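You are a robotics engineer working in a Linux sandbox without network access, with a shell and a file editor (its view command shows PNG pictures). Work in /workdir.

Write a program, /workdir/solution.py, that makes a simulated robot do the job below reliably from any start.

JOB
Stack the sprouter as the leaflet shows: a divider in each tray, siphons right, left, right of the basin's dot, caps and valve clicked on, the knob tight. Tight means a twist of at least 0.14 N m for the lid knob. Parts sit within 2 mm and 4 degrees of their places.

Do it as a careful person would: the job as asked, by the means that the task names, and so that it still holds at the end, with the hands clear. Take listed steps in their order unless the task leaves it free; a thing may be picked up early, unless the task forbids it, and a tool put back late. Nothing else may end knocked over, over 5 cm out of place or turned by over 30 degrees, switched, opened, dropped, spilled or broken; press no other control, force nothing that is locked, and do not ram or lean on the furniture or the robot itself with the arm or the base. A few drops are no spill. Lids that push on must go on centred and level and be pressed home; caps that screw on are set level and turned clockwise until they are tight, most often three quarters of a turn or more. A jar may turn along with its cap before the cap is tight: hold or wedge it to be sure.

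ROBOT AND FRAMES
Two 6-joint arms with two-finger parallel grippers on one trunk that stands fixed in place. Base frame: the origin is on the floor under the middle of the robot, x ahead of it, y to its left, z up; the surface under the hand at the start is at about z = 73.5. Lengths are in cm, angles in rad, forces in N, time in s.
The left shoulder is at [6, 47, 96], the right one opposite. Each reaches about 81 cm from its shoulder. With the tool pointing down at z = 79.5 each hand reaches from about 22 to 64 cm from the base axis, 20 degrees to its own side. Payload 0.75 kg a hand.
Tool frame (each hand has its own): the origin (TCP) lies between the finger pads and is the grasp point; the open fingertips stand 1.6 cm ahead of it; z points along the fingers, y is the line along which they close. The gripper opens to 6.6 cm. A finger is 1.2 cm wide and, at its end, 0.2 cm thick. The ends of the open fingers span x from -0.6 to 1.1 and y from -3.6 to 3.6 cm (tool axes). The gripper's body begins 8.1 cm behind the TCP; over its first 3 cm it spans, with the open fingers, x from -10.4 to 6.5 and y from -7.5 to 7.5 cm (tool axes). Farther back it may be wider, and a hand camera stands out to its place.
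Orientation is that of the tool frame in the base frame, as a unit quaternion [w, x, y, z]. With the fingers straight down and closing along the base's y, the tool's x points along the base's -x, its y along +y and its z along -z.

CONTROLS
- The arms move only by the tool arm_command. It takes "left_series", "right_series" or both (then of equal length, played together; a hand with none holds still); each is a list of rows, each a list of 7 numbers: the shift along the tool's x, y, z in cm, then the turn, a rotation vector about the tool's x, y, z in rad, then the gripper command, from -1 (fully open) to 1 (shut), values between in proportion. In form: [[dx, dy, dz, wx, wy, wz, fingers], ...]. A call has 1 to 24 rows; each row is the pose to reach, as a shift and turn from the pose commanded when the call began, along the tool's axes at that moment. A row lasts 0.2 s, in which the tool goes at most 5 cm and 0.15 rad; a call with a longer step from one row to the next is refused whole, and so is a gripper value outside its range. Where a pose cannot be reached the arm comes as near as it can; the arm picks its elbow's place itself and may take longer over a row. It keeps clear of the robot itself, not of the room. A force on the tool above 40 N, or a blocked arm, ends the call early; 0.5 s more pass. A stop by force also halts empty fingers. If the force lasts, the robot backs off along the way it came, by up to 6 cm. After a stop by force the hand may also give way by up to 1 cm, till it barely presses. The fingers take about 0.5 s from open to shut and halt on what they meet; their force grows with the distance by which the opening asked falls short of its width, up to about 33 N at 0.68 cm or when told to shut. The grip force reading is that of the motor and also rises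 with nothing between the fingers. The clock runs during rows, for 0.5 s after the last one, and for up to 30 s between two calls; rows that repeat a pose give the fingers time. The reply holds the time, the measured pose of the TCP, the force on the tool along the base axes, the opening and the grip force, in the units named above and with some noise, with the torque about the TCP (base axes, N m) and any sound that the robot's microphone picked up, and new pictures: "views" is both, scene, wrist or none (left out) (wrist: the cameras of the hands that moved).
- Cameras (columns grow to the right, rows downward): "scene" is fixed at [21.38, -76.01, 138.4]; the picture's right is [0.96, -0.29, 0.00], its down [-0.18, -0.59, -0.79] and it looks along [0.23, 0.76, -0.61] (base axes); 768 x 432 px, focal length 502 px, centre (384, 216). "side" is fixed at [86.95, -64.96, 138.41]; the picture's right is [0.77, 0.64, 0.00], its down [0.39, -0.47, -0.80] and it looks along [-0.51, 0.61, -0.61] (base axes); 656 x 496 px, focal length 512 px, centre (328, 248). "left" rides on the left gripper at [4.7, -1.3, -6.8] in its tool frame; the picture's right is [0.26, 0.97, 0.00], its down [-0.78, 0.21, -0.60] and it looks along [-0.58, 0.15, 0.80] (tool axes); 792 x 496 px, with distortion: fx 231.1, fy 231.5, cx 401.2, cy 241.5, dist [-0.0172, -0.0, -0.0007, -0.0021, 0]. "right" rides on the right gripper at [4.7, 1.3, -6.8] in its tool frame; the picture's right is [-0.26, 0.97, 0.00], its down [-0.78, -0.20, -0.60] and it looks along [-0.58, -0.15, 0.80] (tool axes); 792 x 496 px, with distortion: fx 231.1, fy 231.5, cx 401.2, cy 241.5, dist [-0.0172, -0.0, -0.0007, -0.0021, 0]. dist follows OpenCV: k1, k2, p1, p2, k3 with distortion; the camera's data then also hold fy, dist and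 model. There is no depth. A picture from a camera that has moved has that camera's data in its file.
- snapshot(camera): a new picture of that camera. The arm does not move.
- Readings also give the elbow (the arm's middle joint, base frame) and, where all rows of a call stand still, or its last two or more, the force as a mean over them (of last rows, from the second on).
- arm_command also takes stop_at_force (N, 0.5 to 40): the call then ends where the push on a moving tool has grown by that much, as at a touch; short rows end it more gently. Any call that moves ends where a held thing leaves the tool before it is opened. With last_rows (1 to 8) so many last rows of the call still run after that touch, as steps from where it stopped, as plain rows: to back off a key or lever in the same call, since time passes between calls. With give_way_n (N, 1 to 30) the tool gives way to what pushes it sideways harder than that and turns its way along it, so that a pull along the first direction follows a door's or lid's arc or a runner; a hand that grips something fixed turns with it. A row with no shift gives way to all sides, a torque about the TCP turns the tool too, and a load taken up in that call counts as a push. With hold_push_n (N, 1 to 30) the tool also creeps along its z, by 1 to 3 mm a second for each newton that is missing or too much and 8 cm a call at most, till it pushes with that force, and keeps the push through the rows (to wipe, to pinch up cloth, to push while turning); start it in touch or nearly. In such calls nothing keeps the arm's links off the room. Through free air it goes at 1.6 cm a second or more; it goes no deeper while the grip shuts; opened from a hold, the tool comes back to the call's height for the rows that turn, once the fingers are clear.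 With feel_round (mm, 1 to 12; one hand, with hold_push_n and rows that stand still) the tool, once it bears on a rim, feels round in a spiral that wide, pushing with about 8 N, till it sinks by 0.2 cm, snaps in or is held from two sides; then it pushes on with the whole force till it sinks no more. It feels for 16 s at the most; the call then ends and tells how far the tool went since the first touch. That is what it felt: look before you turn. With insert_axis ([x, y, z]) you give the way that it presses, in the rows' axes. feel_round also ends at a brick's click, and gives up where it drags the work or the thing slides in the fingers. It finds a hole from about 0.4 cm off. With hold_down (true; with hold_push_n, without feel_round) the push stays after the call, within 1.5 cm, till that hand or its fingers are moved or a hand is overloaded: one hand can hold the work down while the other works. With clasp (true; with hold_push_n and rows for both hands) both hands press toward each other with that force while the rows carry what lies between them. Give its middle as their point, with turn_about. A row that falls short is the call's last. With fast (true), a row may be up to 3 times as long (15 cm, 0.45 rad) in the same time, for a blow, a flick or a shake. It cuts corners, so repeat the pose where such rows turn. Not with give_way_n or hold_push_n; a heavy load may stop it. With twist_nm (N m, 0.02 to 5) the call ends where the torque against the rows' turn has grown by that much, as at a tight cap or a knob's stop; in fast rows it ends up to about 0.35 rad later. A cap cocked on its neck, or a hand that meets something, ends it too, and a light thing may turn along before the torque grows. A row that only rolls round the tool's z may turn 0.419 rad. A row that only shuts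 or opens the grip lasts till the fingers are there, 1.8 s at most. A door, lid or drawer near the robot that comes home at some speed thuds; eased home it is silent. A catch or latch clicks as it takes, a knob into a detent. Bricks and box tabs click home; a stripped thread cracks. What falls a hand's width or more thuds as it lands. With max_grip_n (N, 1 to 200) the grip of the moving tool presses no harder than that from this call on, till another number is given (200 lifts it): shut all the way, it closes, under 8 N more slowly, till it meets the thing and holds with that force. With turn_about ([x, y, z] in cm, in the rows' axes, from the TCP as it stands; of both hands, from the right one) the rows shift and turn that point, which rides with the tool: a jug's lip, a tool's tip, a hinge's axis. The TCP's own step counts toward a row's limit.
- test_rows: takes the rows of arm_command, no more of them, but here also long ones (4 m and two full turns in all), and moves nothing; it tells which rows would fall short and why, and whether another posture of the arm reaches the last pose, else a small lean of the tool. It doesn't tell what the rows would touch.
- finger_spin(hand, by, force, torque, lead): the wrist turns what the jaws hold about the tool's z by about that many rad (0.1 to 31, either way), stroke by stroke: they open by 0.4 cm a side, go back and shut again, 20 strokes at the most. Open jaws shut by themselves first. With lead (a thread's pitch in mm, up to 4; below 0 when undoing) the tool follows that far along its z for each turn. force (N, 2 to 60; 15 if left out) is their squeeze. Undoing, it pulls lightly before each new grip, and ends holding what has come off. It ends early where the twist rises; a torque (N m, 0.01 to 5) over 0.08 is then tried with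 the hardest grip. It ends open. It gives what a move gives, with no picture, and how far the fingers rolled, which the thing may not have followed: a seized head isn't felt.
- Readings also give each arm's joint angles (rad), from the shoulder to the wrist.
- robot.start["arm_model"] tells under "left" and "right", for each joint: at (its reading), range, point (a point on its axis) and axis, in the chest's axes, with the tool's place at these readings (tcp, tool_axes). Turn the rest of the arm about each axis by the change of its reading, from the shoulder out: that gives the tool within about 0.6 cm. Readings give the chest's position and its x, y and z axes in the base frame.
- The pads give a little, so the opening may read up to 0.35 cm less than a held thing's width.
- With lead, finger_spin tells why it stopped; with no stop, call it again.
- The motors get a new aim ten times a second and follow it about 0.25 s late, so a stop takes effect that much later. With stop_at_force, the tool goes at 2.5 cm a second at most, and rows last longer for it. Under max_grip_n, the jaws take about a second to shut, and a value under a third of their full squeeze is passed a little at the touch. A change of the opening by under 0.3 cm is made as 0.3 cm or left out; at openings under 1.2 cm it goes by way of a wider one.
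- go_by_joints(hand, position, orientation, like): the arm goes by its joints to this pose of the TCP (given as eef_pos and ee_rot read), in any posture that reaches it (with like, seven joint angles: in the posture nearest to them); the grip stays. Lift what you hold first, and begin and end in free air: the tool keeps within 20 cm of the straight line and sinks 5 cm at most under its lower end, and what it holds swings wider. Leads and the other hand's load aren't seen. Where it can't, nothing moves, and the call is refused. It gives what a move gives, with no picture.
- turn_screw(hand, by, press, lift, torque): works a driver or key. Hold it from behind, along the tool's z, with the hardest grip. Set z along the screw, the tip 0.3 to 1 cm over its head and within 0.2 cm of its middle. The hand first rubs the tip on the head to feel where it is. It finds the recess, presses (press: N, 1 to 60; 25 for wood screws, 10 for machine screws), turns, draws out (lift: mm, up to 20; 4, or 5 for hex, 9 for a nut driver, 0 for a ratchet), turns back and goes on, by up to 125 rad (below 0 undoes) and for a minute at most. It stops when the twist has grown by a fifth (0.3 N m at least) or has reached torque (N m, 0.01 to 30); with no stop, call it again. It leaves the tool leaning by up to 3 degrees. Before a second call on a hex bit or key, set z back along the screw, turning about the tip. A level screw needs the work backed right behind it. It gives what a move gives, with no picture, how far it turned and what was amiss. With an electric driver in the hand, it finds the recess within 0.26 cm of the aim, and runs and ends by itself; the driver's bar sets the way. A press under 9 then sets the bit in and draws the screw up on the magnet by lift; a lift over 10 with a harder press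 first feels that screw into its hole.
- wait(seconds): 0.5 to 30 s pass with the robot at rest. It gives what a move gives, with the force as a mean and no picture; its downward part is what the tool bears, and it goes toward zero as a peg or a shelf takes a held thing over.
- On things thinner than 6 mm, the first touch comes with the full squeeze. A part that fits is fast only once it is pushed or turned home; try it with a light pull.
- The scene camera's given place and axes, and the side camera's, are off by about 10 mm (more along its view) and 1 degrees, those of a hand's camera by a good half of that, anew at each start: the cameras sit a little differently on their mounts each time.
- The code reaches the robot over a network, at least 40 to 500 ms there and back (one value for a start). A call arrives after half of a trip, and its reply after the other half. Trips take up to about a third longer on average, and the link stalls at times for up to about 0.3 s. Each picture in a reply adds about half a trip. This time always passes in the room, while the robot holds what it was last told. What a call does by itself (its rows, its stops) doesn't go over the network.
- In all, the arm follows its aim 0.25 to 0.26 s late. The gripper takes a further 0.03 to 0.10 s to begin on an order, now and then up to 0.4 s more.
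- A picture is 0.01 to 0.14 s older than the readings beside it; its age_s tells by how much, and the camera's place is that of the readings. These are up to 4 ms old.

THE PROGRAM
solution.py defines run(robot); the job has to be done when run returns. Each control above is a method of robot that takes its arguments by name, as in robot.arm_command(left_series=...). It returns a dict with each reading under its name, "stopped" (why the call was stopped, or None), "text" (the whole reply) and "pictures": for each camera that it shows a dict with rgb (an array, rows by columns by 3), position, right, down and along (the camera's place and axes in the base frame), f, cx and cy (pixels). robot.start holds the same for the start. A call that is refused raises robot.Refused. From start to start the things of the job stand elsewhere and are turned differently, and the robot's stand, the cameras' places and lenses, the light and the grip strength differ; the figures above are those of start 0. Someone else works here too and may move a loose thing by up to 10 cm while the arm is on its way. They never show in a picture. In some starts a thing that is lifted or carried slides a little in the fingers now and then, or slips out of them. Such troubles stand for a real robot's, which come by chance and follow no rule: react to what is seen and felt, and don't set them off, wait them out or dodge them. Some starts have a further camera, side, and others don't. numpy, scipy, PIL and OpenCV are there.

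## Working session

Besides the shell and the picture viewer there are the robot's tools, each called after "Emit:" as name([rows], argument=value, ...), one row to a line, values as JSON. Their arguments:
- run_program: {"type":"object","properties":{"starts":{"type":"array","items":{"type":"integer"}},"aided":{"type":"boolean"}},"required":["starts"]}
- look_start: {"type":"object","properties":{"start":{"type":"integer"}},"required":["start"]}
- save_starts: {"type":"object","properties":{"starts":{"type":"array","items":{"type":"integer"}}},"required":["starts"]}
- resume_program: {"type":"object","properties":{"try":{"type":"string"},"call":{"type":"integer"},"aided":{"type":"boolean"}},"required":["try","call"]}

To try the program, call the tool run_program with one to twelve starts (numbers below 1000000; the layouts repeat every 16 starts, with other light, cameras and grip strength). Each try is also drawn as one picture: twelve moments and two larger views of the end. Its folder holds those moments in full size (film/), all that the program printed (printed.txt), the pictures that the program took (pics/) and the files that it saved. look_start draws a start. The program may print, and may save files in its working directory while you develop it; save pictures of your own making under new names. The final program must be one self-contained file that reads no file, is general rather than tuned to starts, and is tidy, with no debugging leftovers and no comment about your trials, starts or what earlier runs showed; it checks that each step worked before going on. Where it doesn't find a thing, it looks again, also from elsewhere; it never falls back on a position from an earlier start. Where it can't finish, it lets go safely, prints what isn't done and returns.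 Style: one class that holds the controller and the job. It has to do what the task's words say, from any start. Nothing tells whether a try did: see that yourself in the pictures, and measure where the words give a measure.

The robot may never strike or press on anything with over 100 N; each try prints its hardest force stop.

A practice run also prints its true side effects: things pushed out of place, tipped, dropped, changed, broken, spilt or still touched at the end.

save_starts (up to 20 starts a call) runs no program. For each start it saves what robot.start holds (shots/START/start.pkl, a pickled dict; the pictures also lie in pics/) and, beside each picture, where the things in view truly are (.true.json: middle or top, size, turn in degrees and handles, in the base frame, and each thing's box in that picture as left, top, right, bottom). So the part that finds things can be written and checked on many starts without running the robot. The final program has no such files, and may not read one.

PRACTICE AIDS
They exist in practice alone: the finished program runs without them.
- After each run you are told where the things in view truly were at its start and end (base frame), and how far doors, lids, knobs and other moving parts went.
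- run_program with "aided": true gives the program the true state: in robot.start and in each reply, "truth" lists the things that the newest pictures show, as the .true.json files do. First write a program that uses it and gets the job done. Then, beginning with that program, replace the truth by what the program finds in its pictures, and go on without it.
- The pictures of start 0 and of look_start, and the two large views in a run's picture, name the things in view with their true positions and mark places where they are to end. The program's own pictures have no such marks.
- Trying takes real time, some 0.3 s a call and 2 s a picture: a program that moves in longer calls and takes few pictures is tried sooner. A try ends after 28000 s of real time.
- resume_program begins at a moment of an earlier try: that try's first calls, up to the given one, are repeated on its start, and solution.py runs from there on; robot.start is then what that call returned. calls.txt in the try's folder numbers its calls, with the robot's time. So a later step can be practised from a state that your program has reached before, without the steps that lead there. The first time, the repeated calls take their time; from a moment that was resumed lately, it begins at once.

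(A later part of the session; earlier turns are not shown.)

```bash
cd /workdir; cat > show_true.py <<'E'
import json,sys,glob
for s in range(16):
    th={}
    out=[]
    for f in sorted(glob.glob(f'shots/{s}/pics/*.true.json')):
        for t in json.load(open(f))['things']:
            k=(t['name'],tuple(t['centre']))
            th[k]=t
    print('--- start',s, [f.split('_')[-1].split('.')[0] for f in sorted(glob.glob(f'shots/{s}/pics/*.png'))])
    for k in sorted(th):
        t=th[k]
        print('  ',t['name'].ljust(22),t['centre'],t['size'],'yaw',t['yaw'],'tilt',t['tilt'],t['foot_top_z'], {a:b for a,b in t.items() if a not in('name','centre','size','yaw','tilt','foot_top_z','box')} or '')
E
python3 show_true.py
```

```text
--- start 0 ['left', 'right', 'scene', 'side']
   drip valve             [29.5, -20.7, 74.5] [2.0, 2.0, 2.8] yaw 15.0 tilt 90 [73.5, 75.5] 
   lid knob               [35.3, -27.6, 75.9] [3.2, 3.2, 2.8] yaw 51.0 tilt 0 [74.5, 77.3] 
   seed tray              [35.9, 29.8, 76.3] [11.6, 11.6, 3.6] yaw -94.0 tilt 0 [74.5, 78.1] 
   seed tray              [35.9, 51.3, 76.2] [11.6, 11.6, 3.6] yaw 57.0 tilt 8 [73.4, 79.1] 
   seed tray              [50.8, 28.7, 76.3] [11.6, 11.6, 3.6] yaw -94.0 tilt 0 [74.5, 78.1] 
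   siphon cap             [39.6, -21.3, 75.3] [1.6, 1.6, 2.0] yaw 9.0 tilt 90 [74.5, 76.1] 
   siphon cap             [41.2, -29.6, 75.5] [1.6, 1.6, 2.0] yaw -94.0 tilt 0 [74.5, 76.5] 
   siphon cap             [41.6, -24.6, 75.5] [1.6, 1.6, 2.0] yaw -94.0 tilt 0 [74.5, 76.5] 
   sprouter basin         [49.9, 3.4, 75.5] [12.6, 12.6, 4.0] yaw -93.0 tilt 0 [73.5, 77.5] 
   sprouter lid           [34.9, 0.1, 75.1] [11.6, 11.6, 3.3] yaw 86.0 tilt 0 [73.5, 76.8] 
   sprouter parts board   [43.9, 36.5, 74.0] [27.0, 30.0, 1.0] yaw -94.0 tilt 0 [73.5, 74.5] 
   sprouter parts board   [45.7, -29.9, 74.4] [27.0, 30.0, 1.8] yaw -94.0 tilt 0 [73.5, 75.3] 
   tray divider           [51.4, -40.8, 75.6] [0.3, 10.9, 2.2] yaw -94.0 tilt 0 [74.5, 76.7] 
   tray divider           [51.7, -37.3, 75.6] [0.3, 10.9, 2.2] yaw -94.0 tilt 0 [74.5, 76.7] 
   tray divider           [51.9, -33.9, 75.6] [0.3, 10.9, 2.2] yaw -94.0 tilt 0 [74.5, 76.7] 
   water tank             [52.0, 43.2, 76.8] [11.6, 11.6, 4.6] yaw -94.0 tilt 0 [74.5, 79.1] 
--- start 1 ['left', 'right', 'scene', 'side']
   drip valve             [32.1, -11.7, 75.5] [2.0, 2.0, 2.8] yaw 146.0 tilt 90 [74.5, 76.5] 
   lid knob               [34.2, -17.0, 75.9] [3.2, 3.2, 2.8] yaw -3.0 tilt 0 [74.5, 77.3] 
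   seed tray              [38.4, 51.4, 76.3] [11.6, 11.6, 3.6] yaw 87.0 tilt 0 [74.5, 78.1] 
   seed tray              [40.3, 35.4, 76.3] [11.6, 11.6, 3.6] yaw -86.0 tilt 0 [74.5, 78.1] 
   seed tray              [55.2, 36.5, 76.3] [11.6, 11.6, 3.6] yaw -86.0 tilt 0 [74.5, 78.1] 
   siphon cap             [39.7, -16.7, 75.5] [1.6, 1.6, 2.0] yaw -92.0 tilt 0 [74.5, 76.5] 
   siphon cap             [39.8, -11.7, 75.5] [1.6, 1.6, 2.0] yaw -92.0 tilt 0 [74.5, 76.5] 
   siphon cap             [40.0, -6.7, 75.5] [1.6, 1.6, 2.0] yaw -92.0 tilt 0 [74.5, 76.5] 
   sprouter basin         [49.1, 14.9, 75.5] [12.6, 12.6, 4.0] yaw -78.0 tilt 0 [73.5, 77.5] 
   sprouter lid           [49.7, -9.7, 76.1] [11.6, 11.6, 3.3] yaw -72.0 tilt 0 [74.5, 77.8] 
   sprouter parts board   [44.2, -16.9, 74.4] [27.0, 30.0, 1.8] yaw -92.0 tilt 0 [73.5, 75.3] 
   sprouter parts board   [47.2, 43.2, 74.0] [27.0, 30.0, 1.0] yaw -86.0 tilt 0 [73.5, 74.5] 
   tray divider           [50.4, -27.5, 75.6] [0.3, 10.9, 2.2] yaw -92.0 tilt 0 [74.5, 76.7] 
   tray divider           [50.5, -24.0, 75.6] [0.3, 10.9, 2.2] yaw -92.0 tilt 0 [74.5, 76.7] 
   tray divider           [50.6, -20.5, 75.6] [0.3, 10.9, 2.2] yaw -92.0 tilt 0 [74.5, 76.7] 
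   water tank             [56.2, 58.8, 76.6] [11.6, 11.6, 4.6] yaw 123.0 tilt 7 [73.4, 79.9] 
--- start 2 ['left', 'right', 'scene', 'side']
   drip valve             [31.1, -29.3, 74.5] [2.0, 2.0, 2.8] yaw -159.0 tilt 90 [73.1, 75.9] 
   lid knob               [35.3, -39.8, 75.9] [3.2, 3.2, 2.8] yaw 40.0 tilt 0 [74.5, 77.3] 
   seed tray              [38.4, 45.7, 76.1] [11.6, 11.6, 3.6] yaw 48.0 tilt 6 [73.4, 78.8] 
   seed tray              [42.7, 23.2, 76.3] [11.6, 11.6, 3.6] yaw -87.0 tilt 0 [74.5, 78.1] 
   seed tray              [57.6, 24.1, 76.3] [11.6, 11.6, 3.6] yaw -87.0 tilt 0 [74.5, 78.1] 
   siphon cap             [45.1, -32.8, 75.5] [1.6, 1.6, 2.0] yaw -91.0 tilt 0 [74.5, 76.5] 
   siphon cap             [45.2, -27.8, 75.5] [1.6, 1.6, 2.0] yaw -91.0 tilt 0 [74.5, 76.5] 
   siphon cap             [45.2, -22.8, 75.5] [1.6, 1.6, 2.0] yaw -91.0 tilt 0 [74.5, 76.5] 
   sprouter basin         [51.8, -0.3, 75.5] [12.6, 12.6, 4.0] yaw -100.0 tilt 0 [73.5, 77.5] 
   sprouter lid           [56.1, -16.0, 75.8] [11.6, 11.6, 3.3] yaw 179.0 tilt 7 [73.4, 78.1] 
   sprouter parts board   [49.6, -32.8, 74.4] [27.0, 30.0, 1.8] yaw -91.0 tilt 0 [73.5, 75.3] 
   sprouter parts board   [49.7, 30.9, 74.0] [27.0, 30.0, 1.0] yaw -87.0 tilt 0 [73.5, 74.5] 
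   tray divider           [56.0, -43.4, 75.6] [0.3, 10.9, 2.2] yaw -91.0 tilt 0 [74.5, 76.7] 
   tray divider           [56.0, -39.9, 75.6] [0.3, 10.9, 2.2] yaw -91.0 tilt 0 [74.5, 76.7] 
   tray divider           [56.1, -36.4, 75.6] [0.3, 10.9, 2.2] yaw -91.0 tilt 0 [74.5, 76.7] 
   water tank             [56.8, 38.7, 76.8] [11.6, 11.6, 4.6] yaw -87.0 tilt 0 [74.5, 79.1] 
--- start 3 ['left', 'right', 'scene', 'side']
   drip valve             [31.2, -29.8, 75.5] [2.0, 2.0, 2.8] yaw -154.0 tilt 90 [74.5, 76.5] 
   lid knob               [35.9, -42.5, 75.9] [3.2, 3.2, 2.8] yaw -66.0 tilt 0 [74.5, 77.3] 
   seed tray              [38.8, 34.7, 76.3] [11.6, 11.6, 3.6] yaw 93.0 tilt 0 [74.5, 78.1] 
   seed tray              [41.6, 18.9, 76.3] [11.6, 11.6, 3.6] yaw -81.0 tilt 0 [74.5, 78.1] 
   seed tray              [56.4, 21.3, 76.3] [11.6, 11.6, 3.6] yaw -81.0 tilt 0 [74.5, 78.1] 
   siphon cap             [39.5, -33.9, 75.3] [1.6, 1.6, 2.0] yaw -139.0 tilt 90 [74.5, 76.1] 
   siphon cap             [41.2, -24.4, 75.5] [1.6, 1.6, 2.0] yaw -85.0 tilt 0 [74.5, 76.5] 
   siphon cap             [41.7, -29.4, 75.5] [1.6, 1.6, 2.0] yaw -85.0 tilt 0 [74.5, 76.5] 
   sprouter basin         [48.7, -5.6, 75.5] [12.6, 12.6, 4.0] yaw -106.0 tilt 0 [73.5, 77.5] 
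   sprouter lid           [57.9, -28.3, 76.1] [11.6, 11.6, 3.3] yaw -83.0 tilt 0 [74.5, 77.8] 
   sprouter parts board   [46.6, -34.0, 74.4] [27.0, 30.0, 1.8] yaw -85.0 tilt 0 [73.5, 75.3] 
   sprouter parts board   [47.8, 27.3, 74.0] [27.0, 30.0, 1.0] yaw -81.0 tilt 0 [73.5, 74.5] 
   tray divider           [53.4, -36.9, 75.6] [0.3, 10.9, 2.2] yaw -85.0 tilt 0 [74.5, 76.7] 
   tray divider           [53.7, -40.4, 75.6] [0.3, 10.9, 2.2] yaw -85.0 tilt 0 [74.5, 76.7] 
   tray divider           [54.0, -43.9, 75.6] [0.3, 10.9, 2.2] yaw -85.0 tilt 0 [74.5, 76.7] 
   water tank             [54.6, 43.5, 76.6] [11.6, 11.6, 4.6] yaw -113.0 tilt 7 [73.4, 79.9] 
--- start 4 ['left', 'right', 'scene', 'side']
   drip valve             [37.7, -13.2, 75.5] [2.0, 2.0, 2.8] yaw -173.0 tilt 90 [74.5, 76.5] 
   lid knob               [37.0, -25.6, 75.9] [3.2, 3.2, 2.8] yaw 166.0 tilt 0 [74.5, 77.3] 
   seed tray              [34.9, 47.2, 76.1] [11.6, 11.6, 3.6] yaw 5.0 tilt 9 [73.4, 78.8] 
   seed tray              [40.3, 25.3, 76.3] [11.6, 11.6, 3.6] yaw -86.0 tilt 0 [74.5, 78.1] 
   seed tray              [55.2, 26.3, 76.3] [11.6, 11.6, 3.6] yaw -86.0 tilt 0 [74.5, 78.1] 
   siphon cap             [41.3, -26.1, 75.5] [1.6, 1.6, 2.0] yaw -94.0 tilt 0 [74.5, 76.5] 
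   siphon cap             [41.7, -21.2, 75.5] [1.6, 1.6, 2.0] yaw -94.0 tilt 0 [74.5, 76.5] 
   siphon cap             [42.1, -16.2, 75.5] [1.6, 1.6, 2.0] yaw -94.0 tilt 0 [74.5, 76.5] 
   sprouter basin         [46.1, 2.2, 75.5] [12.6, 12.6, 4.0] yaw -79.0 tilt 0 [73.5, 77.5] 
   sprouter lid           [50.4, -21.3, 76.1] [11.6, 11.6, 3.3] yaw -178.0 tilt 0 [74.5, 77.8] 
   sprouter parts board   [45.8, -26.5, 74.4] [27.0, 30.0, 1.8] yaw -94.0 tilt 0 [73.5, 75.3] 
   sprouter parts board   [47.3, 33.1, 74.0] [27.0, 30.0, 1.0] yaw -86.0 tilt 0 [73.5, 74.5] 
   tray divider           [51.5, -37.4, 75.6] [0.3, 10.9, 2.2] yaw -94.0 tilt 0 [74.5, 76.7] 
   tray divider           [51.8, -33.9, 75.6] [0.3, 10.9, 2.2] yaw -94.0 tilt 0 [74.5, 76.7] 
   tray divider           [52.0, -30.5, 75.6] [0.3, 10.9, 2.2] yaw -94.0 tilt 0 [74.5, 76.7] 
   water tank             [55.3, 44.5, 76.8] [11.6, 11.6, 4.6] yaw 30.0 tilt 0 [74.5, 79.1] 
--- start 5 ['left', 'right', 'scene', 'side']
   drip valve             [35.1, -29.8, 75.9] [2.0, 2.0, 2.8] yaw -87.0 tilt 0 [74.5, 77.3] 
   lid knob               [34.0, -43.8, 75.9] [3.2, 3.2, 2.8] yaw 47.0 tilt 0 [74.5, 77.3] 
   seed tray              [36.5, 42.9, 76.1] [11.6, 11.6, 3.6] yaw -17.0 tilt 7 [73.4, 78.7] 
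   seed tray              [36.9, 19.9, 76.3] [11.6, 11.6, 3.6] yaw -94.0 tilt 0 [74.5, 78.1] 
   seed tray              [51.9, 18.8, 76.3] [11.6, 11.6, 3.6] yaw -94.0 tilt 0 [74.5, 78.1] 
   siphon cap             [37.0, -26.2, 75.3] [1.6, 1.6, 2.0] yaw -145.0 tilt 90 [74.5, 76.1] 
   siphon cap             [40.1, -30.9, 75.3] [1.6, 1.6, 2.0] yaw 11.0 tilt 90 [74.5, 76.1] 
   siphon cap             [41.5, -37.0, 75.5] [1.6, 1.6, 2.0] yaw -87.0 tilt 0 [74.5, 76.5] 
   sprouter basin         [47.7, -7.5, 75.5] [12.6, 12.6, 4.0] yaw -89.0 tilt 0 [73.5, 77.5] 
   sprouter lid           [51.9, -23.4, 76.1] [11.6, 11.6, 3.3] yaw -148.0 tilt 0 [74.5, 77.8] 
   sprouter parts board   [45.0, 26.6, 74.0] [27.0, 30.0, 1.0] yaw -94.0 tilt 0 [73.5, 74.5] 
   sprouter parts board   [46.0, -36.8, 74.4] [27.0, 30.0, 1.8] yaw -87.0 tilt 0 [73.5, 75.3] 
   tray divider           [52.6, -40.0, 75.6] [0.3, 10.9, 2.2] yaw -87.0 tilt 0 [74.5, 76.7] 
   tray divider           [52.8, -43.5, 75.6] [0.3, 10.9, 2.2] yaw -87.0 tilt 0 [74.5, 76.7] 
   tray divider           [53.0, -47.0, 75.6] [0.3, 10.9, 2.2] yaw -87.0 tilt 0 [74.5, 76.7] 
   water tank             [56.8, 38.6, 76.8] [11.6, 11.6, 4.6] yaw -77.0 tilt 0 [74.5, 79.1] 
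--- start 6 ['left', 'right', 'scene', 'side']
   drip valve             [34.4, -31.5, 74.5] [2.0, 2.0, 2.8] yaw 173.0 tilt 90 [73.3, 75.7] 
   lid knob               [41.5, -33.9, 75.9] [3.2, 3.2, 2.8] yaw 83.0 tilt 0 [74.5, 77.3] 
   seed tray              [41.7, 39.9, 76.3] [11.6, 11.6, 3.6] yaw -55.0 tilt 0 [74.5, 78.1] 
   seed tray              [42.2, 22.6, 76.3] [11.6, 11.6, 3.6] yaw -91.0 tilt 0 [74.5, 78.1] 
   seed tray              [57.2, 22.4, 76.3] [11.6, 11.6, 3.6] yaw -91.0 tilt 0 [74.5, 78.1] 
   siphon cap             [44.0, -28.5, 75.3] [1.6, 1.6, 2.0] yaw 99.0 tilt 90 [74.5, 76.1] 
   siphon cap             [47.0, -34.7, 75.5] [1.6, 1.6, 2.0] yaw -90.0 tilt 0 [74.5, 76.5] 
   siphon cap             [47.0, -24.7, 75.5] [1.6, 1.6, 2.0] yaw -90.0 tilt 0 [74.5, 76.5] 
   sprouter basin         [50.7, -0.7, 75.5] [12.6, 12.6, 4.0] yaw -105.0 tilt 0 [73.5, 77.5] 
   sprouter lid           [59.7, -22.7, 76.1] [11.6, 11.6, 3.3] yaw -137.0 tilt 0 [74.5, 77.8] 
   sprouter parts board   [49.8, 29.8, 74.0] [27.0, 30.0, 1.0] yaw -91.0 tilt 0 [73.5, 74.5] 
   sprouter parts board   [51.5, -34.7, 74.4] [27.0, 30.0, 1.8] yaw -90.0 tilt 0 [73.5, 75.3] 
   tray divider           [58.0, -45.2, 75.6] [0.3, 10.9, 2.2] yaw -90.0 tilt 0 [74.5, 76.7] 
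   tray divider           [58.0, -41.7, 75.6] [0.3, 10.9, 2.2] yaw -90.0 tilt 0 [74.5, 76.7] 
   tray divider           [58.0, -38.2, 75.6] [0.3, 10.9, 2.2] yaw -90.0 tilt 0 [74.5, 76.7] 
   water tank             [61.9, 43.6, 76.7] [11.6, 11.6, 4.6] yaw 90.0 tilt 11 [73.4, 80.1] 
--- start 7 ['left', 'right', 'scene', 'side']
   drip valve             [32.6, -22.2, 75.5] [2.0, 2.0, 2.8] yaw -138.0 tilt 90 [74.5, 76.5] 
   lid knob               [32.9, -34.2, 75.9] [3.2, 3.2, 2.8] yaw -81.0 tilt 0 [74.5, 77.3] 
   seed tray              [35.7, 47.3, 76.1] [11.6, 11.6, 3.6] yaw 156.0 tilt 7 [73.4, 78.8] 
   seed tray              [37.7, 24.4, 76.3] [11.6, 11.6, 3.6] yaw -94.0 tilt 0 [74.5, 78.1] 
   seed tray              [52.7, 23.4, 76.3] [11.6, 11.6, 3.6] yaw -94.0 tilt 0 [74.5, 78.1] 
   siphon cap             [41.5, -27.0, 75.5] [1.6, 1.6, 2.0] yaw -90.0 tilt 0 [74.5, 76.5] 
   siphon cap             [41.5, -22.0, 75.5] [1.6, 1.6, 2.0] yaw -90.0 tilt 0 [74.5, 76.5] 
   siphon cap             [42.0, -35.2, 75.3] [1.6, 1.6, 2.0] yaw 13.0 tilt 90 [74.5, 76.1] 
   sprouter basin         [47.4, -1.1, 75.5] [12.6, 12.6, 4.0] yaw -90.0 tilt 0 [73.5, 77.5] 
   sprouter lid           [55.5, -17.1, 76.0] [11.6, 11.6, 3.3] yaw 135.0 tilt 7 [73.4, 78.6] 
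   sprouter parts board   [45.7, 31.2, 74.0] [27.0, 30.0, 1.0] yaw -94.0 tilt 0 [73.5, 74.5] 
   sprouter parts board   [46.0, -32.0, 74.4] [27.0, 30.0, 1.8] yaw -90.0 tilt 0 [73.5, 75.3] 
   tray divider           [52.5, -42.5, 75.6] [0.3, 10.9, 2.2] yaw -90.0 tilt 0 [74.5, 76.7] 
   tray divider           [52.5, -39.0, 75.6] [0.3, 10.9, 2.2] yaw -90.0 tilt 0 [74.5, 76.7] 
   tray divider           [52.5, -35.5, 75.6] [0.3, 10.9, 2.2] yaw -90.0 tilt 0 [74.5, 76.7] 
   water tank             [56.2, 45.1, 76.7] [11.6, 11.6, 4.6] yaw 141.0 tilt 7 [73.4, 80.0] 
--- start 8 ['left', 'right', 'scene', 'side']
   drip valve             [33.4, -15.8, 75.5] [2.0, 2.0, 2.8] yaw -151.0 tilt 90 [74.5, 76.5] 
   lid knob               [38.6, -19.4, 75.9] [3.2, 3.2, 2.8] yaw -112.0 tilt 0 [74.5, 77.3] 
   seed tray              [41.8, 45.6, 76.3] [11.6, 11.6, 3.6] yaw -77.0 tilt 0 [74.5, 78.1] 
   seed tray              [45.1, 31.4, 76.3] [11.6, 11.6, 3.6] yaw -77.0 tilt 0 [74.5, 78.1] 
   seed tray              [59.7, 34.9, 76.3] [11.6, 11.6, 3.6] yaw -77.0 tilt 0 [74.5, 78.1] 
   siphon cap             [43.8, -14.6, 75.5] [1.6, 1.6, 2.0] yaw -86.0 tilt 0 [74.5, 76.5] 
   siphon cap             [43.8, -6.8, 75.3] [1.6, 1.6, 2.0] yaw 5.0 tilt 90 [74.5, 76.1] 
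   siphon cap             [44.1, -19.6, 75.5] [1.6, 1.6, 2.0] yaw -86.0 tilt 0 [74.5, 76.5] 
   sprouter basin         [52.5, 8.9, 75.5] [12.6, 12.6, 4.0] yaw -92.0 tilt 0 [73.5, 77.5] 
   sprouter lid           [59.4, -7.0, 76.1] [11.6, 11.6, 3.3] yaw 110.0 tilt 0 [74.5, 77.8] 
   sprouter parts board   [48.6, -19.3, 74.4] [27.0, 30.0, 1.8] yaw -86.0 tilt 0 [73.5, 75.3] 
   sprouter parts board   [50.8, 40.3, 74.0] [27.0, 30.0, 1.0] yaw -77.0 tilt 0 [73.5, 74.5] 
   tray divider           [55.4, -22.4, 75.6] [0.3, 10.9, 2.2] yaw -86.0 tilt 0 [74.5, 76.7] 
   tray divider           [55.6, -25.8, 75.6] [0.3, 10.9, 2.2] yaw -86.0 tilt 0 [74.5, 76.7] 
   tray divider           [55.8, -29.3, 75.6] [0.3, 10.9, 2.2] yaw -86.0 tilt 0 [74.5, 76.7] 
   water tank             [58.4, 54.6, 76.8] [11.6, 11.6, 4.6] yaw 153.0 tilt 0 [74.5, 79.1] 
--- start 9 ['left', 'right', 'scene', 'side']
   drip valve             [26.5, -21.4, 74.5] [2.0, 2.0, 2.8] yaw -162.0 tilt 90 [73.3, 75.7] 
   lid knob               [32.4, -30.1, 75.9] [3.2, 3.2, 2.8] yaw 77.0 tilt 0 [74.5, 77.3] 
   seed tray              [34.7, 43.7, 76.3] [11.6, 11.6, 3.6] yaw 179.0 tilt 0 [74.5, 78.1] 
   seed tray              [36.6, 25.8, 76.3] [11.6, 11.6, 3.6] yaw -95.0 tilt 0 [74.5, 78.1] 
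   seed tray              [51.5, 24.6, 76.3] [11.6, 11.6, 3.6] yaw -95.0 tilt 0 [74.5, 78.1] 
   siphon cap             [33.7, -23.5, 75.3] [1.6, 1.6, 2.0] yaw 35.0 tilt 90 [74.5, 76.1] 
   siphon cap             [37.7, -20.5, 75.3] [1.6, 1.6, 2.0] yaw 6.0 tilt 90 [74.5, 76.1] 
   siphon cap             [40.8, -32.1, 75.3] [1.6, 1.6, 2.0] yaw 53.0 tilt 90 [74.5, 76.1] 
   sprouter basin         [48.7, 5.0, 75.5] [12.6, 12.6, 4.0] yaw -72.0 tilt 0 [73.5, 77.5] 
   sprouter lid           [48.8, -13.0, 75.9] [11.6, 11.6, 3.3] yaw 41.0 tilt 6 [73.4, 78.5] 
   sprouter parts board   [44.7, 32.5, 74.0] [27.0, 30.0, 1.0] yaw -95.0 tilt 0 [73.5, 74.5] 
   sprouter parts board   [46.3, -29.5, 74.4] [27.0, 30.0, 1.8] yaw -76.0 tilt 0 [73.5, 75.3] 
   tray divider           [53.5, -31.4, 75.6] [0.3, 10.9, 2.2] yaw -76.0 tilt 0 [74.5, 76.7] 
   tray divider           [54.3, -34.8, 75.6] [0.3, 10.9, 2.2] yaw -76.0 tilt 0 [74.5, 76.7] 
   tray divider           [55.1, -38.2, 75.6] [0.3, 10.9, 2.2] yaw -76.0 tilt 0 [74.5, 76.7] 
   water tank             [56.3, 47.2, 76.6] [11.6, 11.6, 4.6] yaw 22.0 tilt 6 [73.4, 79.7] 
--- start 10 ['left', 'right', 'scene', 'side']
   drip valve             [34.4, -20.9, 75.5] [2.0, 2.0, 2.8] yaw -44.0 tilt 90 [74.5, 76.5] 
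   lid knob               [29.6, -34.2, 75.9] [3.2, 3.2, 2.8] yaw 85.0 tilt 0 [74.5, 77.3] 
   seed tray              [39.1, 38.5, 76.3] [11.6, 11.6, 3.6] yaw -84.0 tilt 0 [74.5, 78.1] 
   seed tray              [39.3, 18.7, 76.3] [11.6, 11.6, 3.6] yaw -81.0 tilt 0 [74.5, 78.1] 
   seed tray              [54.1, 21.0, 76.3] [11.6, 11.6, 3.6] yaw -81.0 tilt 0 [74.5, 78.1] 
   siphon cap             [38.3, -28.3, 75.3] [1.6, 1.6, 2.0] yaw -96.0 tilt 90 [74.5, 76.1] 
   siphon cap             [38.4, -20.5, 75.3] [1.6, 1.6, 2.0] yaw 42.0 tilt 90 [74.5, 76.1] 
   siphon cap             [39.1, -32.9, 75.5] [1.6, 1.6, 2.0] yaw -92.0 tilt 0 [74.5, 76.5] 
   sprouter basin         [48.5, -0.9, 75.5] [12.6, 12.6, 4.0] yaw -117.0 tilt 0 [73.5, 77.5] 
   sprouter lid           [48.2, -26.6, 76.1] [11.6, 11.6, 3.3] yaw -174.0 tilt 0 [74.5, 77.8] 
   sprouter parts board   [43.6, -33.1, 74.4] [27.0, 30.0, 1.8] yaw -92.0 tilt 0 [73.5, 75.3] 
   sprouter parts board   [45.5, 27.1, 74.0] [27.0, 30.0, 1.0] yaw -81.0 tilt 0 [73.5, 74.5] 
   tray divider           [49.8, -43.7, 75.6] [0.3, 10.9, 2.2] yaw -92.0 tilt 0 [74.5, 76.7] 
   tray divider           [49.9, -40.2, 75.6] [0.3, 10.9, 2.2] yaw -92.0 tilt 0 [74.5, 76.7] 
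   tray divider           [50.0, -36.7, 75.6] [0.3, 10.9, 2.2] yaw -92.0 tilt 0 [74.5, 76.7] 
   water tank             [54.7, 37.3, 76.8] [11.6, 11.6, 4.6] yaw 124.0 tilt 0 [74.5, 79.1] 
--- start 11 ['left', 'right', 'scene', 'side']
   drip valve             [35.7, -0.6, 75.5] [2.0, 2.0, 2.8] yaw -18.0 tilt 90 [74.5, 76.5] 
   lid knob               [30.7, -13.0, 75.9] [3.2, 3.2, 2.8] yaw 127.0 tilt 0 [74.5, 77.3] 
   seed tray              [38.8, 34.9, 76.3] [11.6, 11.6, 3.6] yaw -98.0 tilt 0 [74.5, 78.1] 
   seed tray              [41.9, 52.6, 76.3] [11.6, 11.6, 3.6] yaw 69.0 tilt 0 [74.5, 78.1] 
   seed tray              [53.7, 32.9, 76.3] [11.6, 11.6, 3.6] yaw -98.0 tilt 0 [74.5, 78.1] 
   siphon cap             [40.2, -13.0, 75.5] [1.6, 1.6, 2.0] yaw -95.0 tilt 0 [74.5, 76.5] 
   siphon cap             [40.6, -8.0, 75.5] [1.6, 1.6, 2.0] yaw -95.0 tilt 0 [74.5, 76.5] 
   siphon cap             [41.1, -3.0, 75.5] [1.6, 1.6, 2.0] yaw -95.0 tilt 0 [74.5, 76.5] 
   sprouter basin         [45.1, 12.7, 75.5] [12.6, 12.6, 4.0] yaw -108.0 tilt 0 [73.5, 77.5] 
   sprouter lid           [55.2, -6.8, 76.1] [11.6, 11.6, 3.3] yaw -100.0 tilt 0 [74.5, 77.8] 
   sprouter parts board   [44.7, -13.4, 74.4] [27.0, 30.0, 1.8] yaw -95.0 tilt 0 [73.5, 75.3] 
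   sprouter parts board   [47.3, 41.1, 74.0] [27.0, 30.0, 1.0] yaw -98.0 tilt 0 [73.5, 74.5] 
   tray divider           [50.2, -24.5, 75.6] [0.3, 10.9, 2.2] yaw -95.0 tilt 0 [74.5, 76.7] 
   tray divider           [50.5, -21.0, 75.6] [0.3, 10.9, 2.2] yaw -95.0 tilt 0 [74.5, 76.7] 
   tray divider           [50.8, -17.5, 75.6] [0.3, 10.9, 2.2] yaw -95.0 tilt 0 [74.5, 76.7] 
   water tank             [60.2, 52.6, 76.8] [11.6, 11.6, 4.6] yaw -7.0 tilt 0 [74.5, 79.1] 
--- start 12 ['left', 'right', 'scene', 'side']
   drip valve             [27.4, -25.3, 74.5] [2.0, 2.0, 2.8] yaw -180.0 tilt 90 [73.1, 75.9] 
   lid knob               [38.1, -37.8, 75.9] [3.2, 3.2, 2.8] yaw 59.0 tilt 0 [74.5, 77.3] 
   seed tray              [39.3, 44.2, 76.3] [11.6, 11.6, 3.6] yaw 126.0 tilt 0 [74.5, 78.1] 
   seed tray              [40.1, 25.9, 76.3] [11.6, 11.6, 3.6] yaw -88.0 tilt 0 [74.5, 78.1] 
   seed tray              [55.1, 26.5, 76.3] [11.6, 11.6, 3.6] yaw -88.0 tilt 0 [74.5, 78.1] 
   siphon cap             [40.5, -20.2, 75.5] [1.6, 1.6, 2.0] yaw -87.0 tilt 0 [74.5, 76.5] 
   siphon cap             [40.8, -25.2, 75.5] [1.6, 1.6, 2.0] yaw -87.0 tilt 0 [74.5, 76.5] 
   siphon cap             [41.1, -30.2, 75.5] [1.6, 1.6, 2.0] yaw -87.0 tilt 0 [74.5, 76.5] 
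   sprouter basin         [48.5, 2.2, 75.5] [12.6, 12.6, 4.0] yaw -86.0 tilt 0 [73.5, 77.5] 
   sprouter lid           [55.2, -22.4, 76.1] [11.6, 11.6, 3.3] yaw 82.0 tilt 0 [74.5, 77.8] 
   sprouter parts board   [45.6, -29.9, 74.4] [27.0, 30.0, 1.8] yaw -87.0 tilt 0 [73.5, 75.3] 
   sprouter parts board   [47.3, 33.5, 74.0] [27.0, 30.0, 1.0] yaw -88.0 tilt 0 [73.5, 74.5] 
   tray divider           [52.3, -33.0, 75.6] [0.3, 10.9, 2.2] yaw -87.0 tilt 0 [74.5, 76.7] 
   tray divider           [52.5, -36.5, 75.6] [0.3, 10.9, 2.2] yaw -87.0 tilt 0 [74.5, 76.7] 
   tray divider           [52.7, -40.0, 75.6] [0.3, 10.9, 2.2] yaw -87.0 tilt 0 [74.5, 76.7] 
   water tank             [62.9, 42.0, 76.7] [11.6, 11.6, 4.6] yaw 163.0 tilt 8 [73.4, 80.0] 
--- start 13 ['left', 'right', 'scene', 'side']
   drip valve             [37.0, -10.2, 75.5] [2.0, 2.0, 2.8] yaw 91.0 tilt 90 [74.5, 76.5] 
   lid knob               [35.6, -25.1, 75.9] [3.2, 3.2, 2.8] yaw -89.0 tilt 0 [74.5, 77.3] 
   seed tray              [38.0, 38.8, 76.3] [11.6, 11.6, 3.6] yaw -99.0 tilt 0 [74.5, 78.1] 
   seed tray              [40.4, 61.3, 76.1] [11.6, 11.6, 3.6] yaw -158.0 tilt 6 [73.4, 78.8] 
   seed tray              [52.8, 36.4, 76.3] [11.6, 11.6, 3.6] yaw -99.0 tilt 0 [74.5, 78.1] 
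   siphon cap             [41.0, -13.9, 75.3] [1.6, 1.6, 2.0] yaw 179.0 tilt 90 [74.5, 76.1] 
   siphon cap             [41.2, -17.3, 75.5] [1.6, 1.6, 2.0] yaw -92.0 tilt 0 [74.5, 76.5] 
   siphon cap             [41.5, -7.3, 75.5] [1.6, 1.6, 2.0] yaw -92.0 tilt 0 [74.5, 76.5] 
   sprouter basin         [49.2, 14.9, 75.5] [12.6, 12.6, 4.0] yaw -93.0 tilt 0 [73.5, 77.5] 
   sprouter lid           [52.4, -1.8, 75.9] [11.6, 11.6, 3.3] yaw -13.0 tilt 7 [73.4, 78.3] 
   sprouter parts board   [45.7, -17.5, 74.4] [27.0, 30.0, 1.8] yaw -92.0 tilt 0 [73.5, 75.3] 
   sprouter parts board   [46.6, 44.8, 74.0] [27.0, 30.0, 1.0] yaw -99.0 tilt 0 [73.5, 74.5] 
   tray divider           [51.9, -28.1, 75.6] [0.3, 10.9, 2.2] yaw -92.0 tilt 0 [74.5, 76.7] 
   tray divider           [52.0, -24.7, 75.6] [0.3, 10.9, 2.2] yaw -92.0 tilt 0 [74.5, 76.7] 
   tray divider           [52.1, -21.2, 75.6] [0.3, 10.9, 2.2] yaw -92.0 tilt 0 [74.5, 76.7] 
   water tank             [60.2, 56.1, 76.8] [11.6, 11.6, 4.6] yaw -14.0 tilt 0 [74.5, 79.1] 
--- start 14 ['left', 'right', 'scene', 'side']
   drip valve             [38.0, -23.1, 75.5] [2.0, 2.0, 2.8] yaw 97.0 tilt 90 [74.5, 76.5] 
   lid knob               [35.4, -32.6, 75.9] [3.2, 3.2, 2.8] yaw 151.0 tilt 0 [74.5, 77.3] 
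   seed tray              [33.5, 50.9, 76.1] [11.6, 11.6, 3.6] yaw -174.0 tilt 9 [73.4, 78.8] 
   seed tray              [38.8, 28.8, 76.3] [11.6, 11.6, 3.6] yaw -86.0 tilt 0 [74.5, 78.1] 
   seed tray              [53.7, 29.8, 76.3] [11.6, 11.6, 3.6] yaw -86.0 tilt 0 [74.5, 78.1] 
   siphon cap             [41.0, -27.8, 75.3] [1.6, 1.6, 2.0] yaw -8.0 tilt 90 [74.5, 76.1] 
   siphon cap             [42.4, -23.4, 75.3] [1.6, 1.6, 2.0] yaw -62.0 tilt 90 [74.5, 76.1] 
   siphon cap             [43.1, -15.5, 75.5] [1.6, 1.6, 2.0] yaw -100.0 tilt 0 [74.5, 76.5] 
   sprouter basin         [47.8, 4.5, 75.5] [12.6, 12.6, 4.0] yaw -82.0 tilt 0 [73.5, 77.5] 
   sprouter lid           [53.9, -17.5, 76.1] [11.6, 11.6, 3.3] yaw 81.0 tilt 0 [74.5, 77.8] 
   sprouter parts board   [45.8, 36.6, 74.0] [27.0, 30.0, 1.0] yaw -86.0 tilt 0 [73.5, 74.5] 
   sprouter parts board   [45.9, -26.1, 74.4] [27.0, 30.0, 1.8] yaw -100.0 tilt 0 [73.5, 75.3] 
   tray divider           [50.6, -37.6, 75.6] [0.3, 10.9, 2.2] yaw -100.0 tilt 0 [74.5, 76.7] 
   tray divider           [51.1, -34.1, 75.6] [0.3, 10.9, 2.2] yaw -100.0 tilt 0 [74.5, 76.7] 
   tray divider           [51.7, -30.7, 75.6] [0.3, 10.9, 2.2] yaw -100.0 tilt 0 [74.5, 76.7] 
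   water tank             [46.9, 51.7, 76.6] [11.6, 11.6, 4.6] yaw -178.0 tilt 9 [73.4, 79.8] 
--- start 15 ['left', 'right', 'scene', 'side']
   drip valve             [30.3, -13.8, 74.9] [2.0, 2.0, 2.8] yaw 166.0 tilt 180 [73.5, 76.3] 
   lid knob               [30.0, -22.9, 74.9] [3.2, 3.2, 2.8] yaw 0.0 tilt 0 [73.5, 76.3] 
   seed tray              [37.6, 28.7, 76.3] [11.6, 11.6, 3.6] yaw -97.0 tilt 0 [74.5, 78.1] 
   seed tray              [42.8, 47.7, 76.3] [11.6, 11.6, 3.6] yaw -88.0 tilt 0 [74.5, 78.1] 
   seed tray              [52.5, 27.0, 76.3] [11.6, 11.6, 3.6] yaw -97.0 tilt 0 [74.5, 78.1] 
   siphon cap             [40.4, -20.0, 75.3] [1.6, 1.6, 2.0] yaw -22.0 tilt 90 [74.5, 76.1] 
   siphon cap             [41.6, -23.4, 75.5] [1.6, 1.6, 2.0] yaw -100.0 tilt 0 [74.5, 76.5] 
   siphon cap             [43.9, -11.6, 75.3] [1.6, 1.6, 2.0] yaw 142.0 tilt 90 [74.5, 76.1] 
   sprouter basin         [48.5, 3.3, 75.5] [12.6, 12.6, 4.0] yaw -98.0 tilt 0 [73.5, 77.5] 
   sprouter lid           [57.1, -19.9, 76.1] [11.6, 11.6, 3.3] yaw -81.0 tilt 0 [74.5, 77.8] 
   sprouter parts board   [45.9, 35.1, 74.0] [27.0, 30.0, 1.0] yaw -97.0 tilt 0 [73.5, 74.5] 
   sprouter parts board   [46.0, -24.2, 74.4] [27.0, 30.0, 1.8] yaw -100.0 tilt 0 [73.5, 75.3] 
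   tray divider           [50.6, -35.7, 75.6] [0.3, 10.9, 2.2] yaw -100.0 tilt 0 [74.5, 76.7] 
   tray divider           [51.2, -32.3, 75.6] [0.3, 10.9, 2.2] yaw -100.0 tilt 0 [74.5, 76.7] 
   tray divider           [51.8, -28.8, 75.6] [0.3, 10.9, 2.2] yaw -100.0 tilt 0 [74.5, 76.7] 
   water tank             [63.6, 42.3, 76.6] [11.6, 11.6, 4.6] yaw 145.0 tilt 7 [73.4, 79.8] 
```

```bash
cd /workdir; mkdir -p v; python3 -c "
from PIL import Image
ims=[Image.open(f'shots/{s}/pics/000_scene.png') for s in range(16)]
print([i.size for i in ims])
for k in range(2):
    W=Image.new('RGB',(768*2,432*4))
    for i in range(8):
        W.paste(ims[k*8+i],((i%2)*768,(i//2)*432))
    W.save(f'v/scenes{k}.png')
"
```

```text
[(768, 432), (768, 432), (768, 432), (768, 432), (768, 432), (768, 432), (768, 432), (768, 432), (768, 432), (768, 432), (768, 432), (768, 432), (768, 432), (768, 432), (768, 432), (768, 432)]
```

View /workdir/v/scenes0.png

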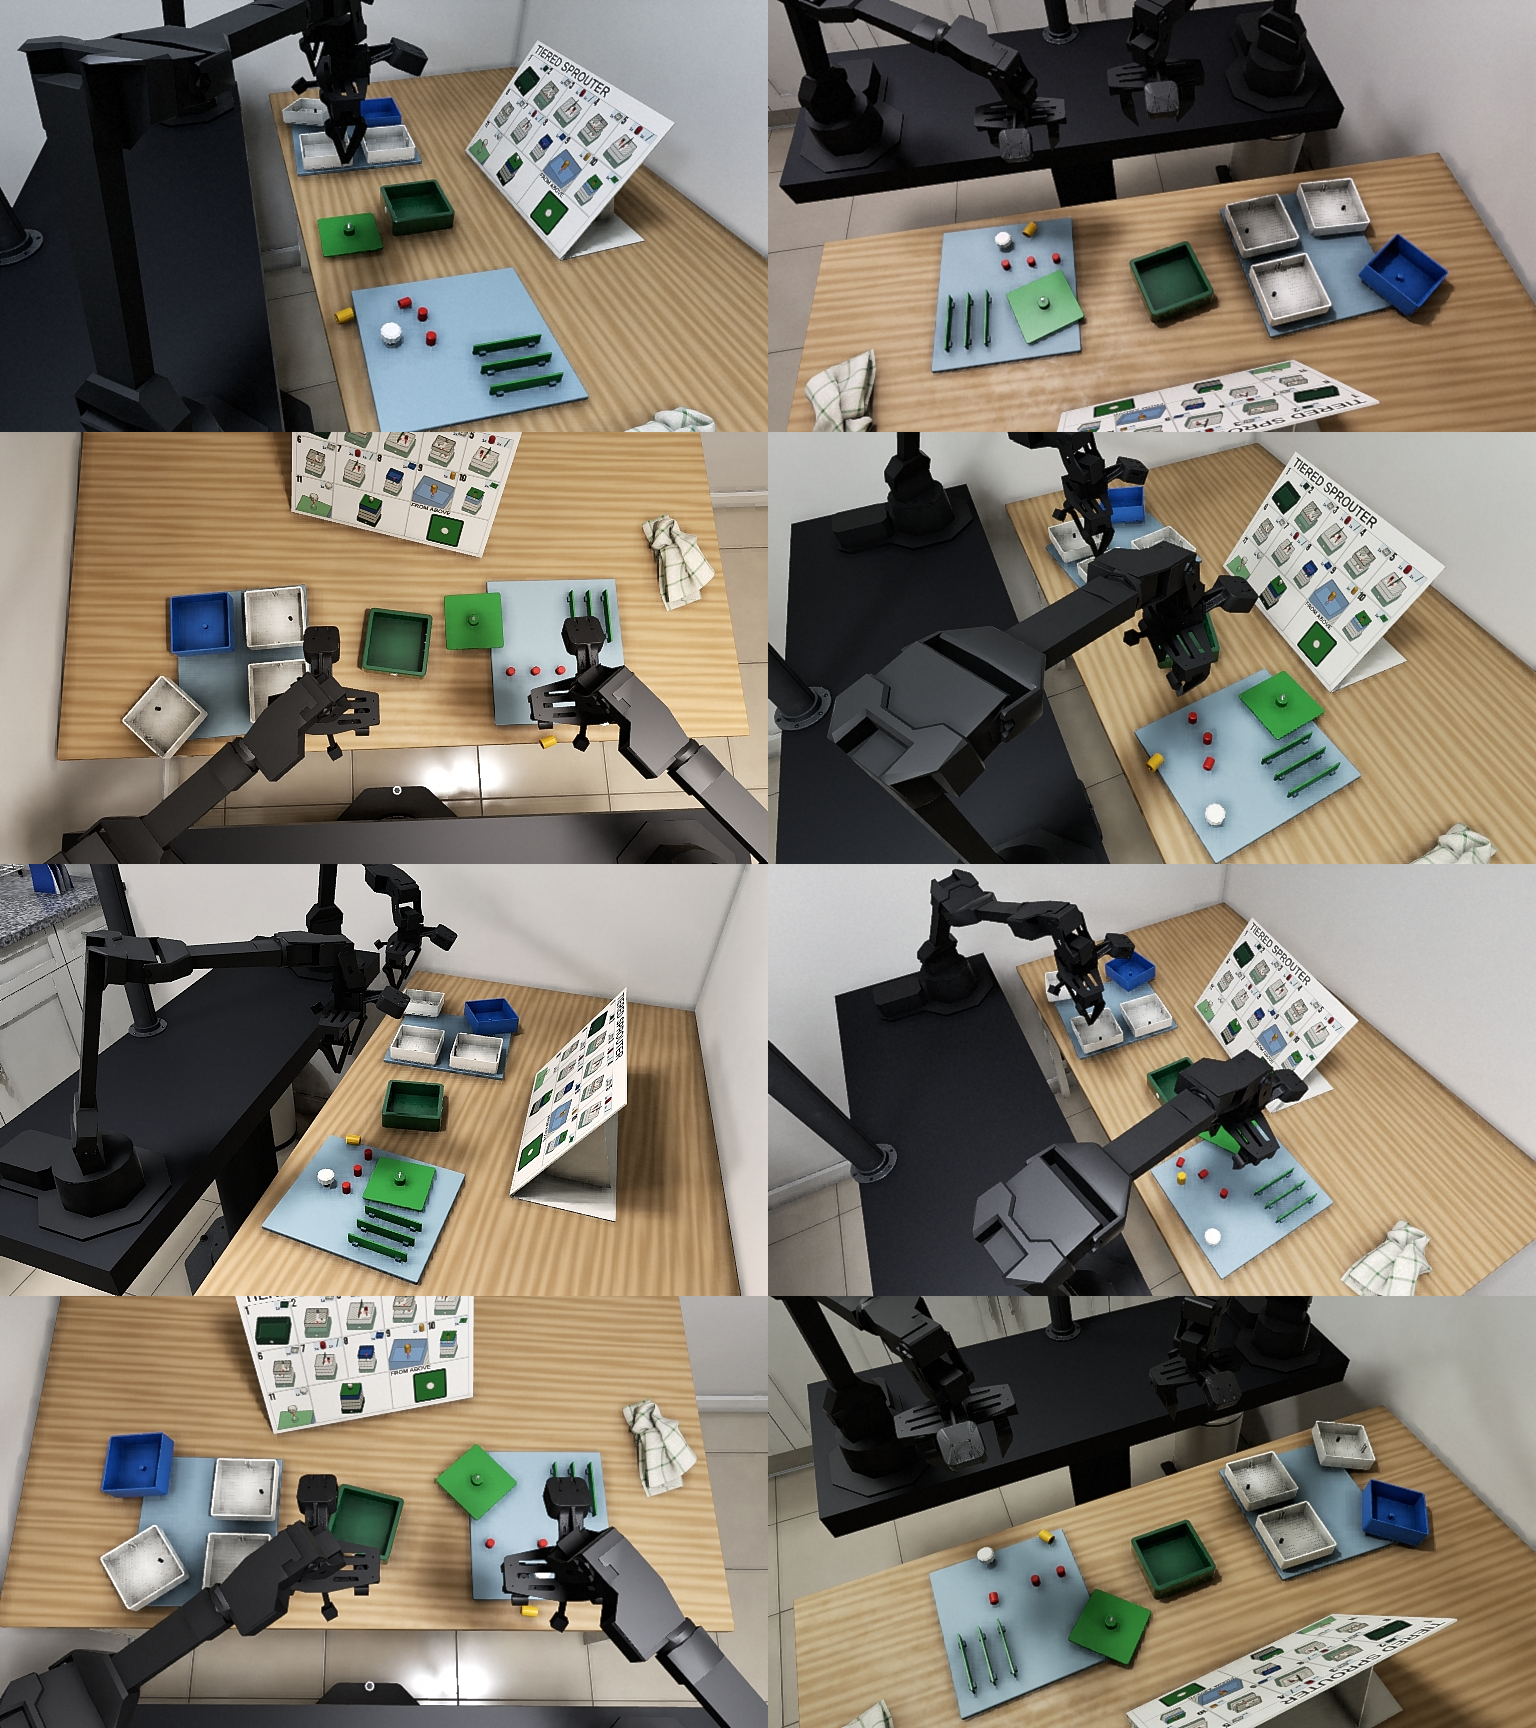

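View /workdir/v/scenes1.png

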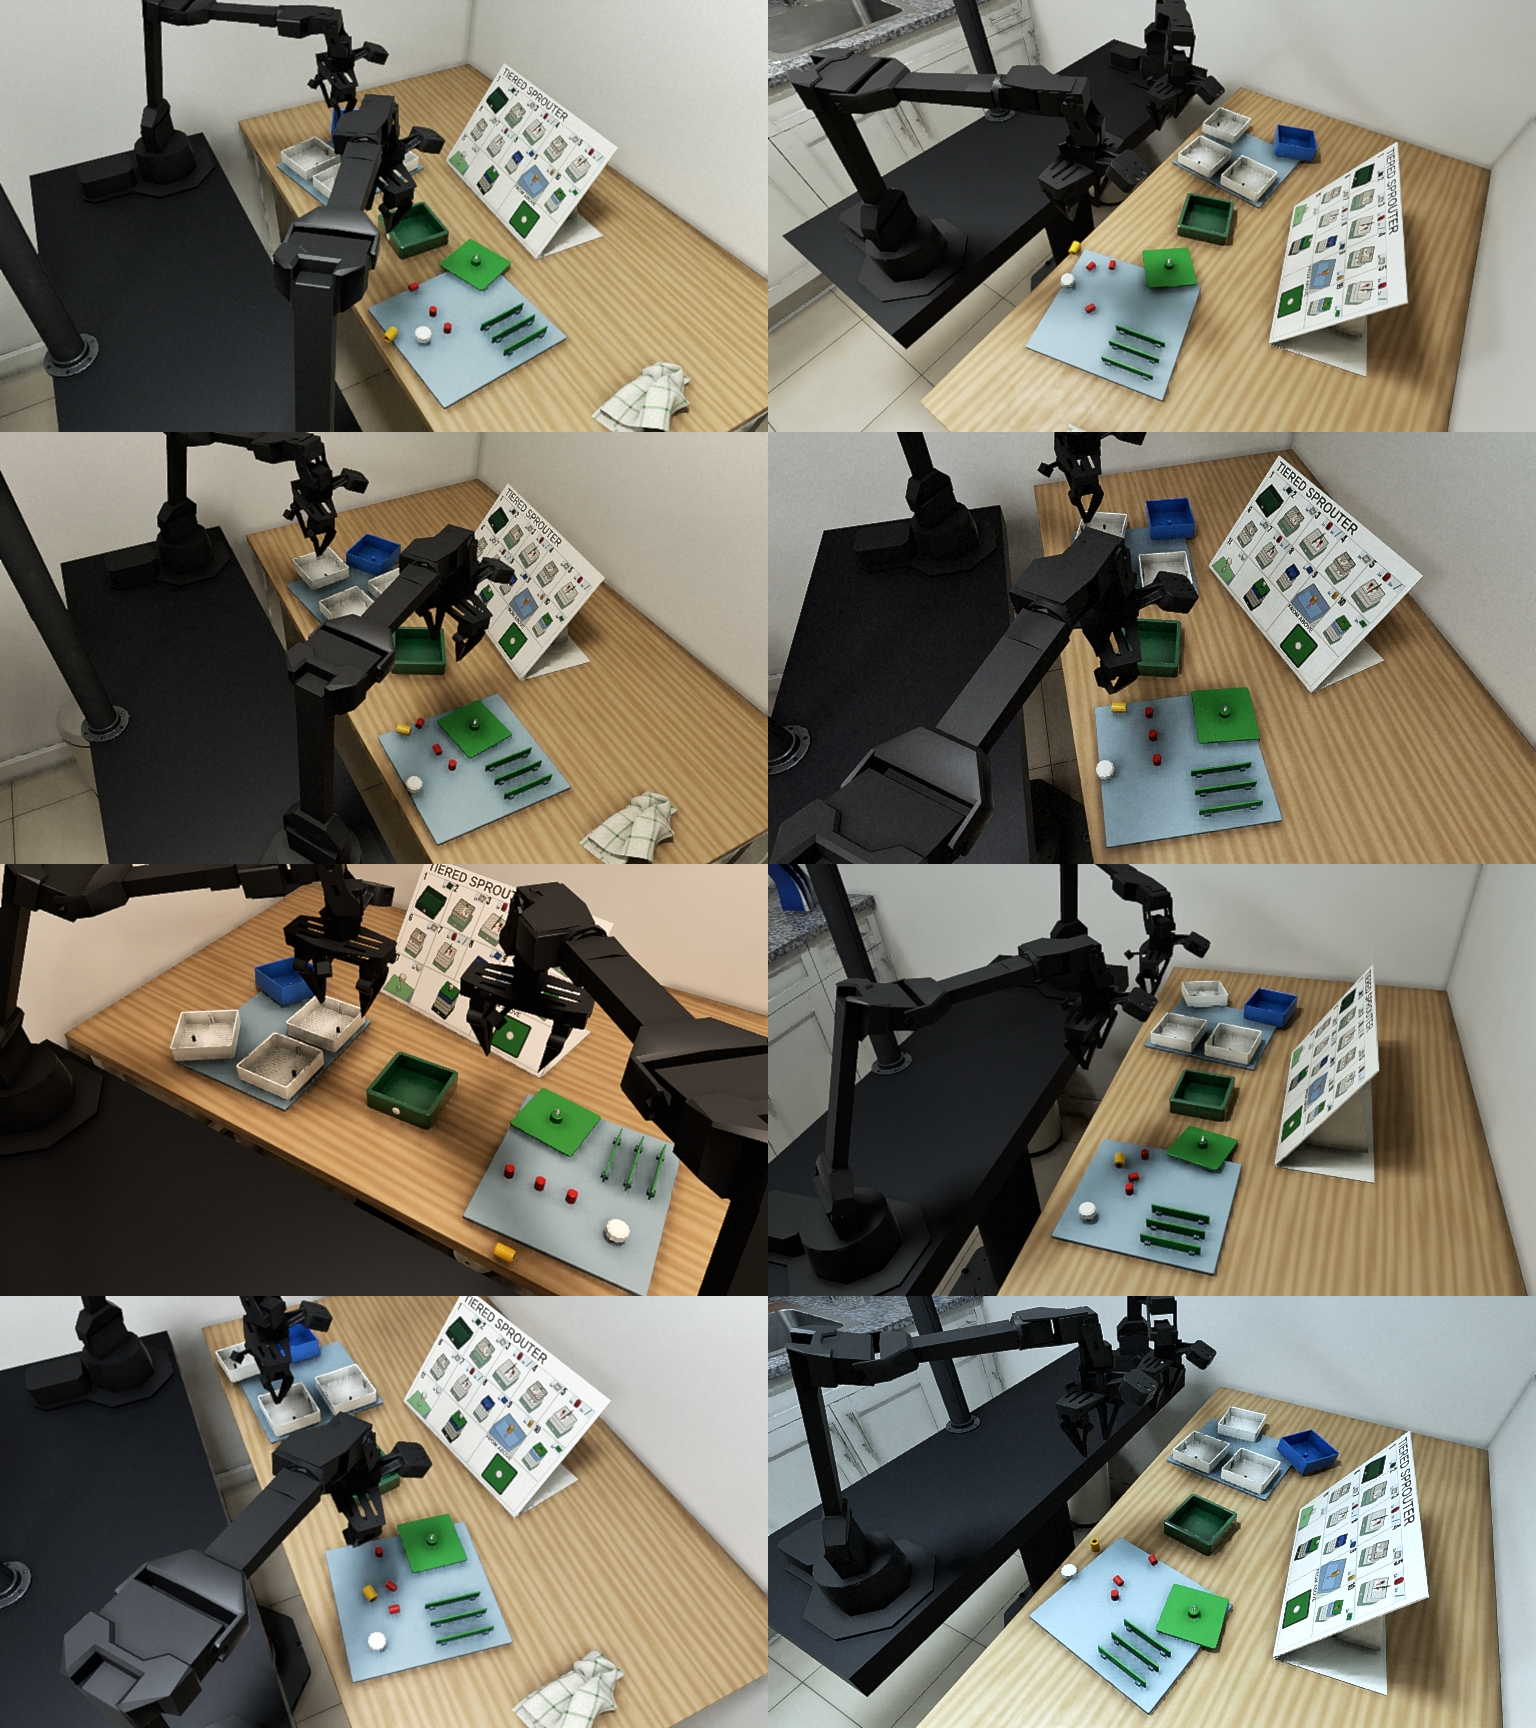

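Emit:
look_start(start=12)

```text
clock: 0.0
left_eef_pos: [34.59, 6.7, 102.63]
left_ee_rot: [-0.005, 0.002, 1.0, 0.008]
left_force: [-0.5, -0.1, 0.4]
left_moment: [-0.01, -0.02, -0.03]
left_grip_width: 6.6
left_grasp_force: 0.0
left_joint angles: [0.955, 0.518, 0.0, 0.937, 0.0, 1.707, 0.949]
left_elbow: [17.61, 30.7, 119.09]
right_eef_pos: [37.18, -18.93, 102.24]
right_ee_rot: [-0.005, -0.003, 1.0, -0.005]
right_force: [-0.3, -0.1, 0.3]
right_moment: [-0.01, 0.02, -0.03]
right_grip_width: 6.6
right_grasp_force: 0.1
right_joint angles: [0.733, 0.216, 0.0, 1.414, 0.0, 1.525, 0.726]
right_elbow: [15.1, -38.82, 124.0]
chest position: [0.01, -0.0, 96.0]
chest axes: [[1.0, 0.0004, 0.0], [-0.0004, 1.0, 0.0], [0.0, 0.0, 1.0]]
pictures: runs/002_start12/pics/000_scene.png, runs/002_start12/pics/000_right.png, runs/002_start12/pics/000_left.png, runs/002_start12/pics/000_side.png
```

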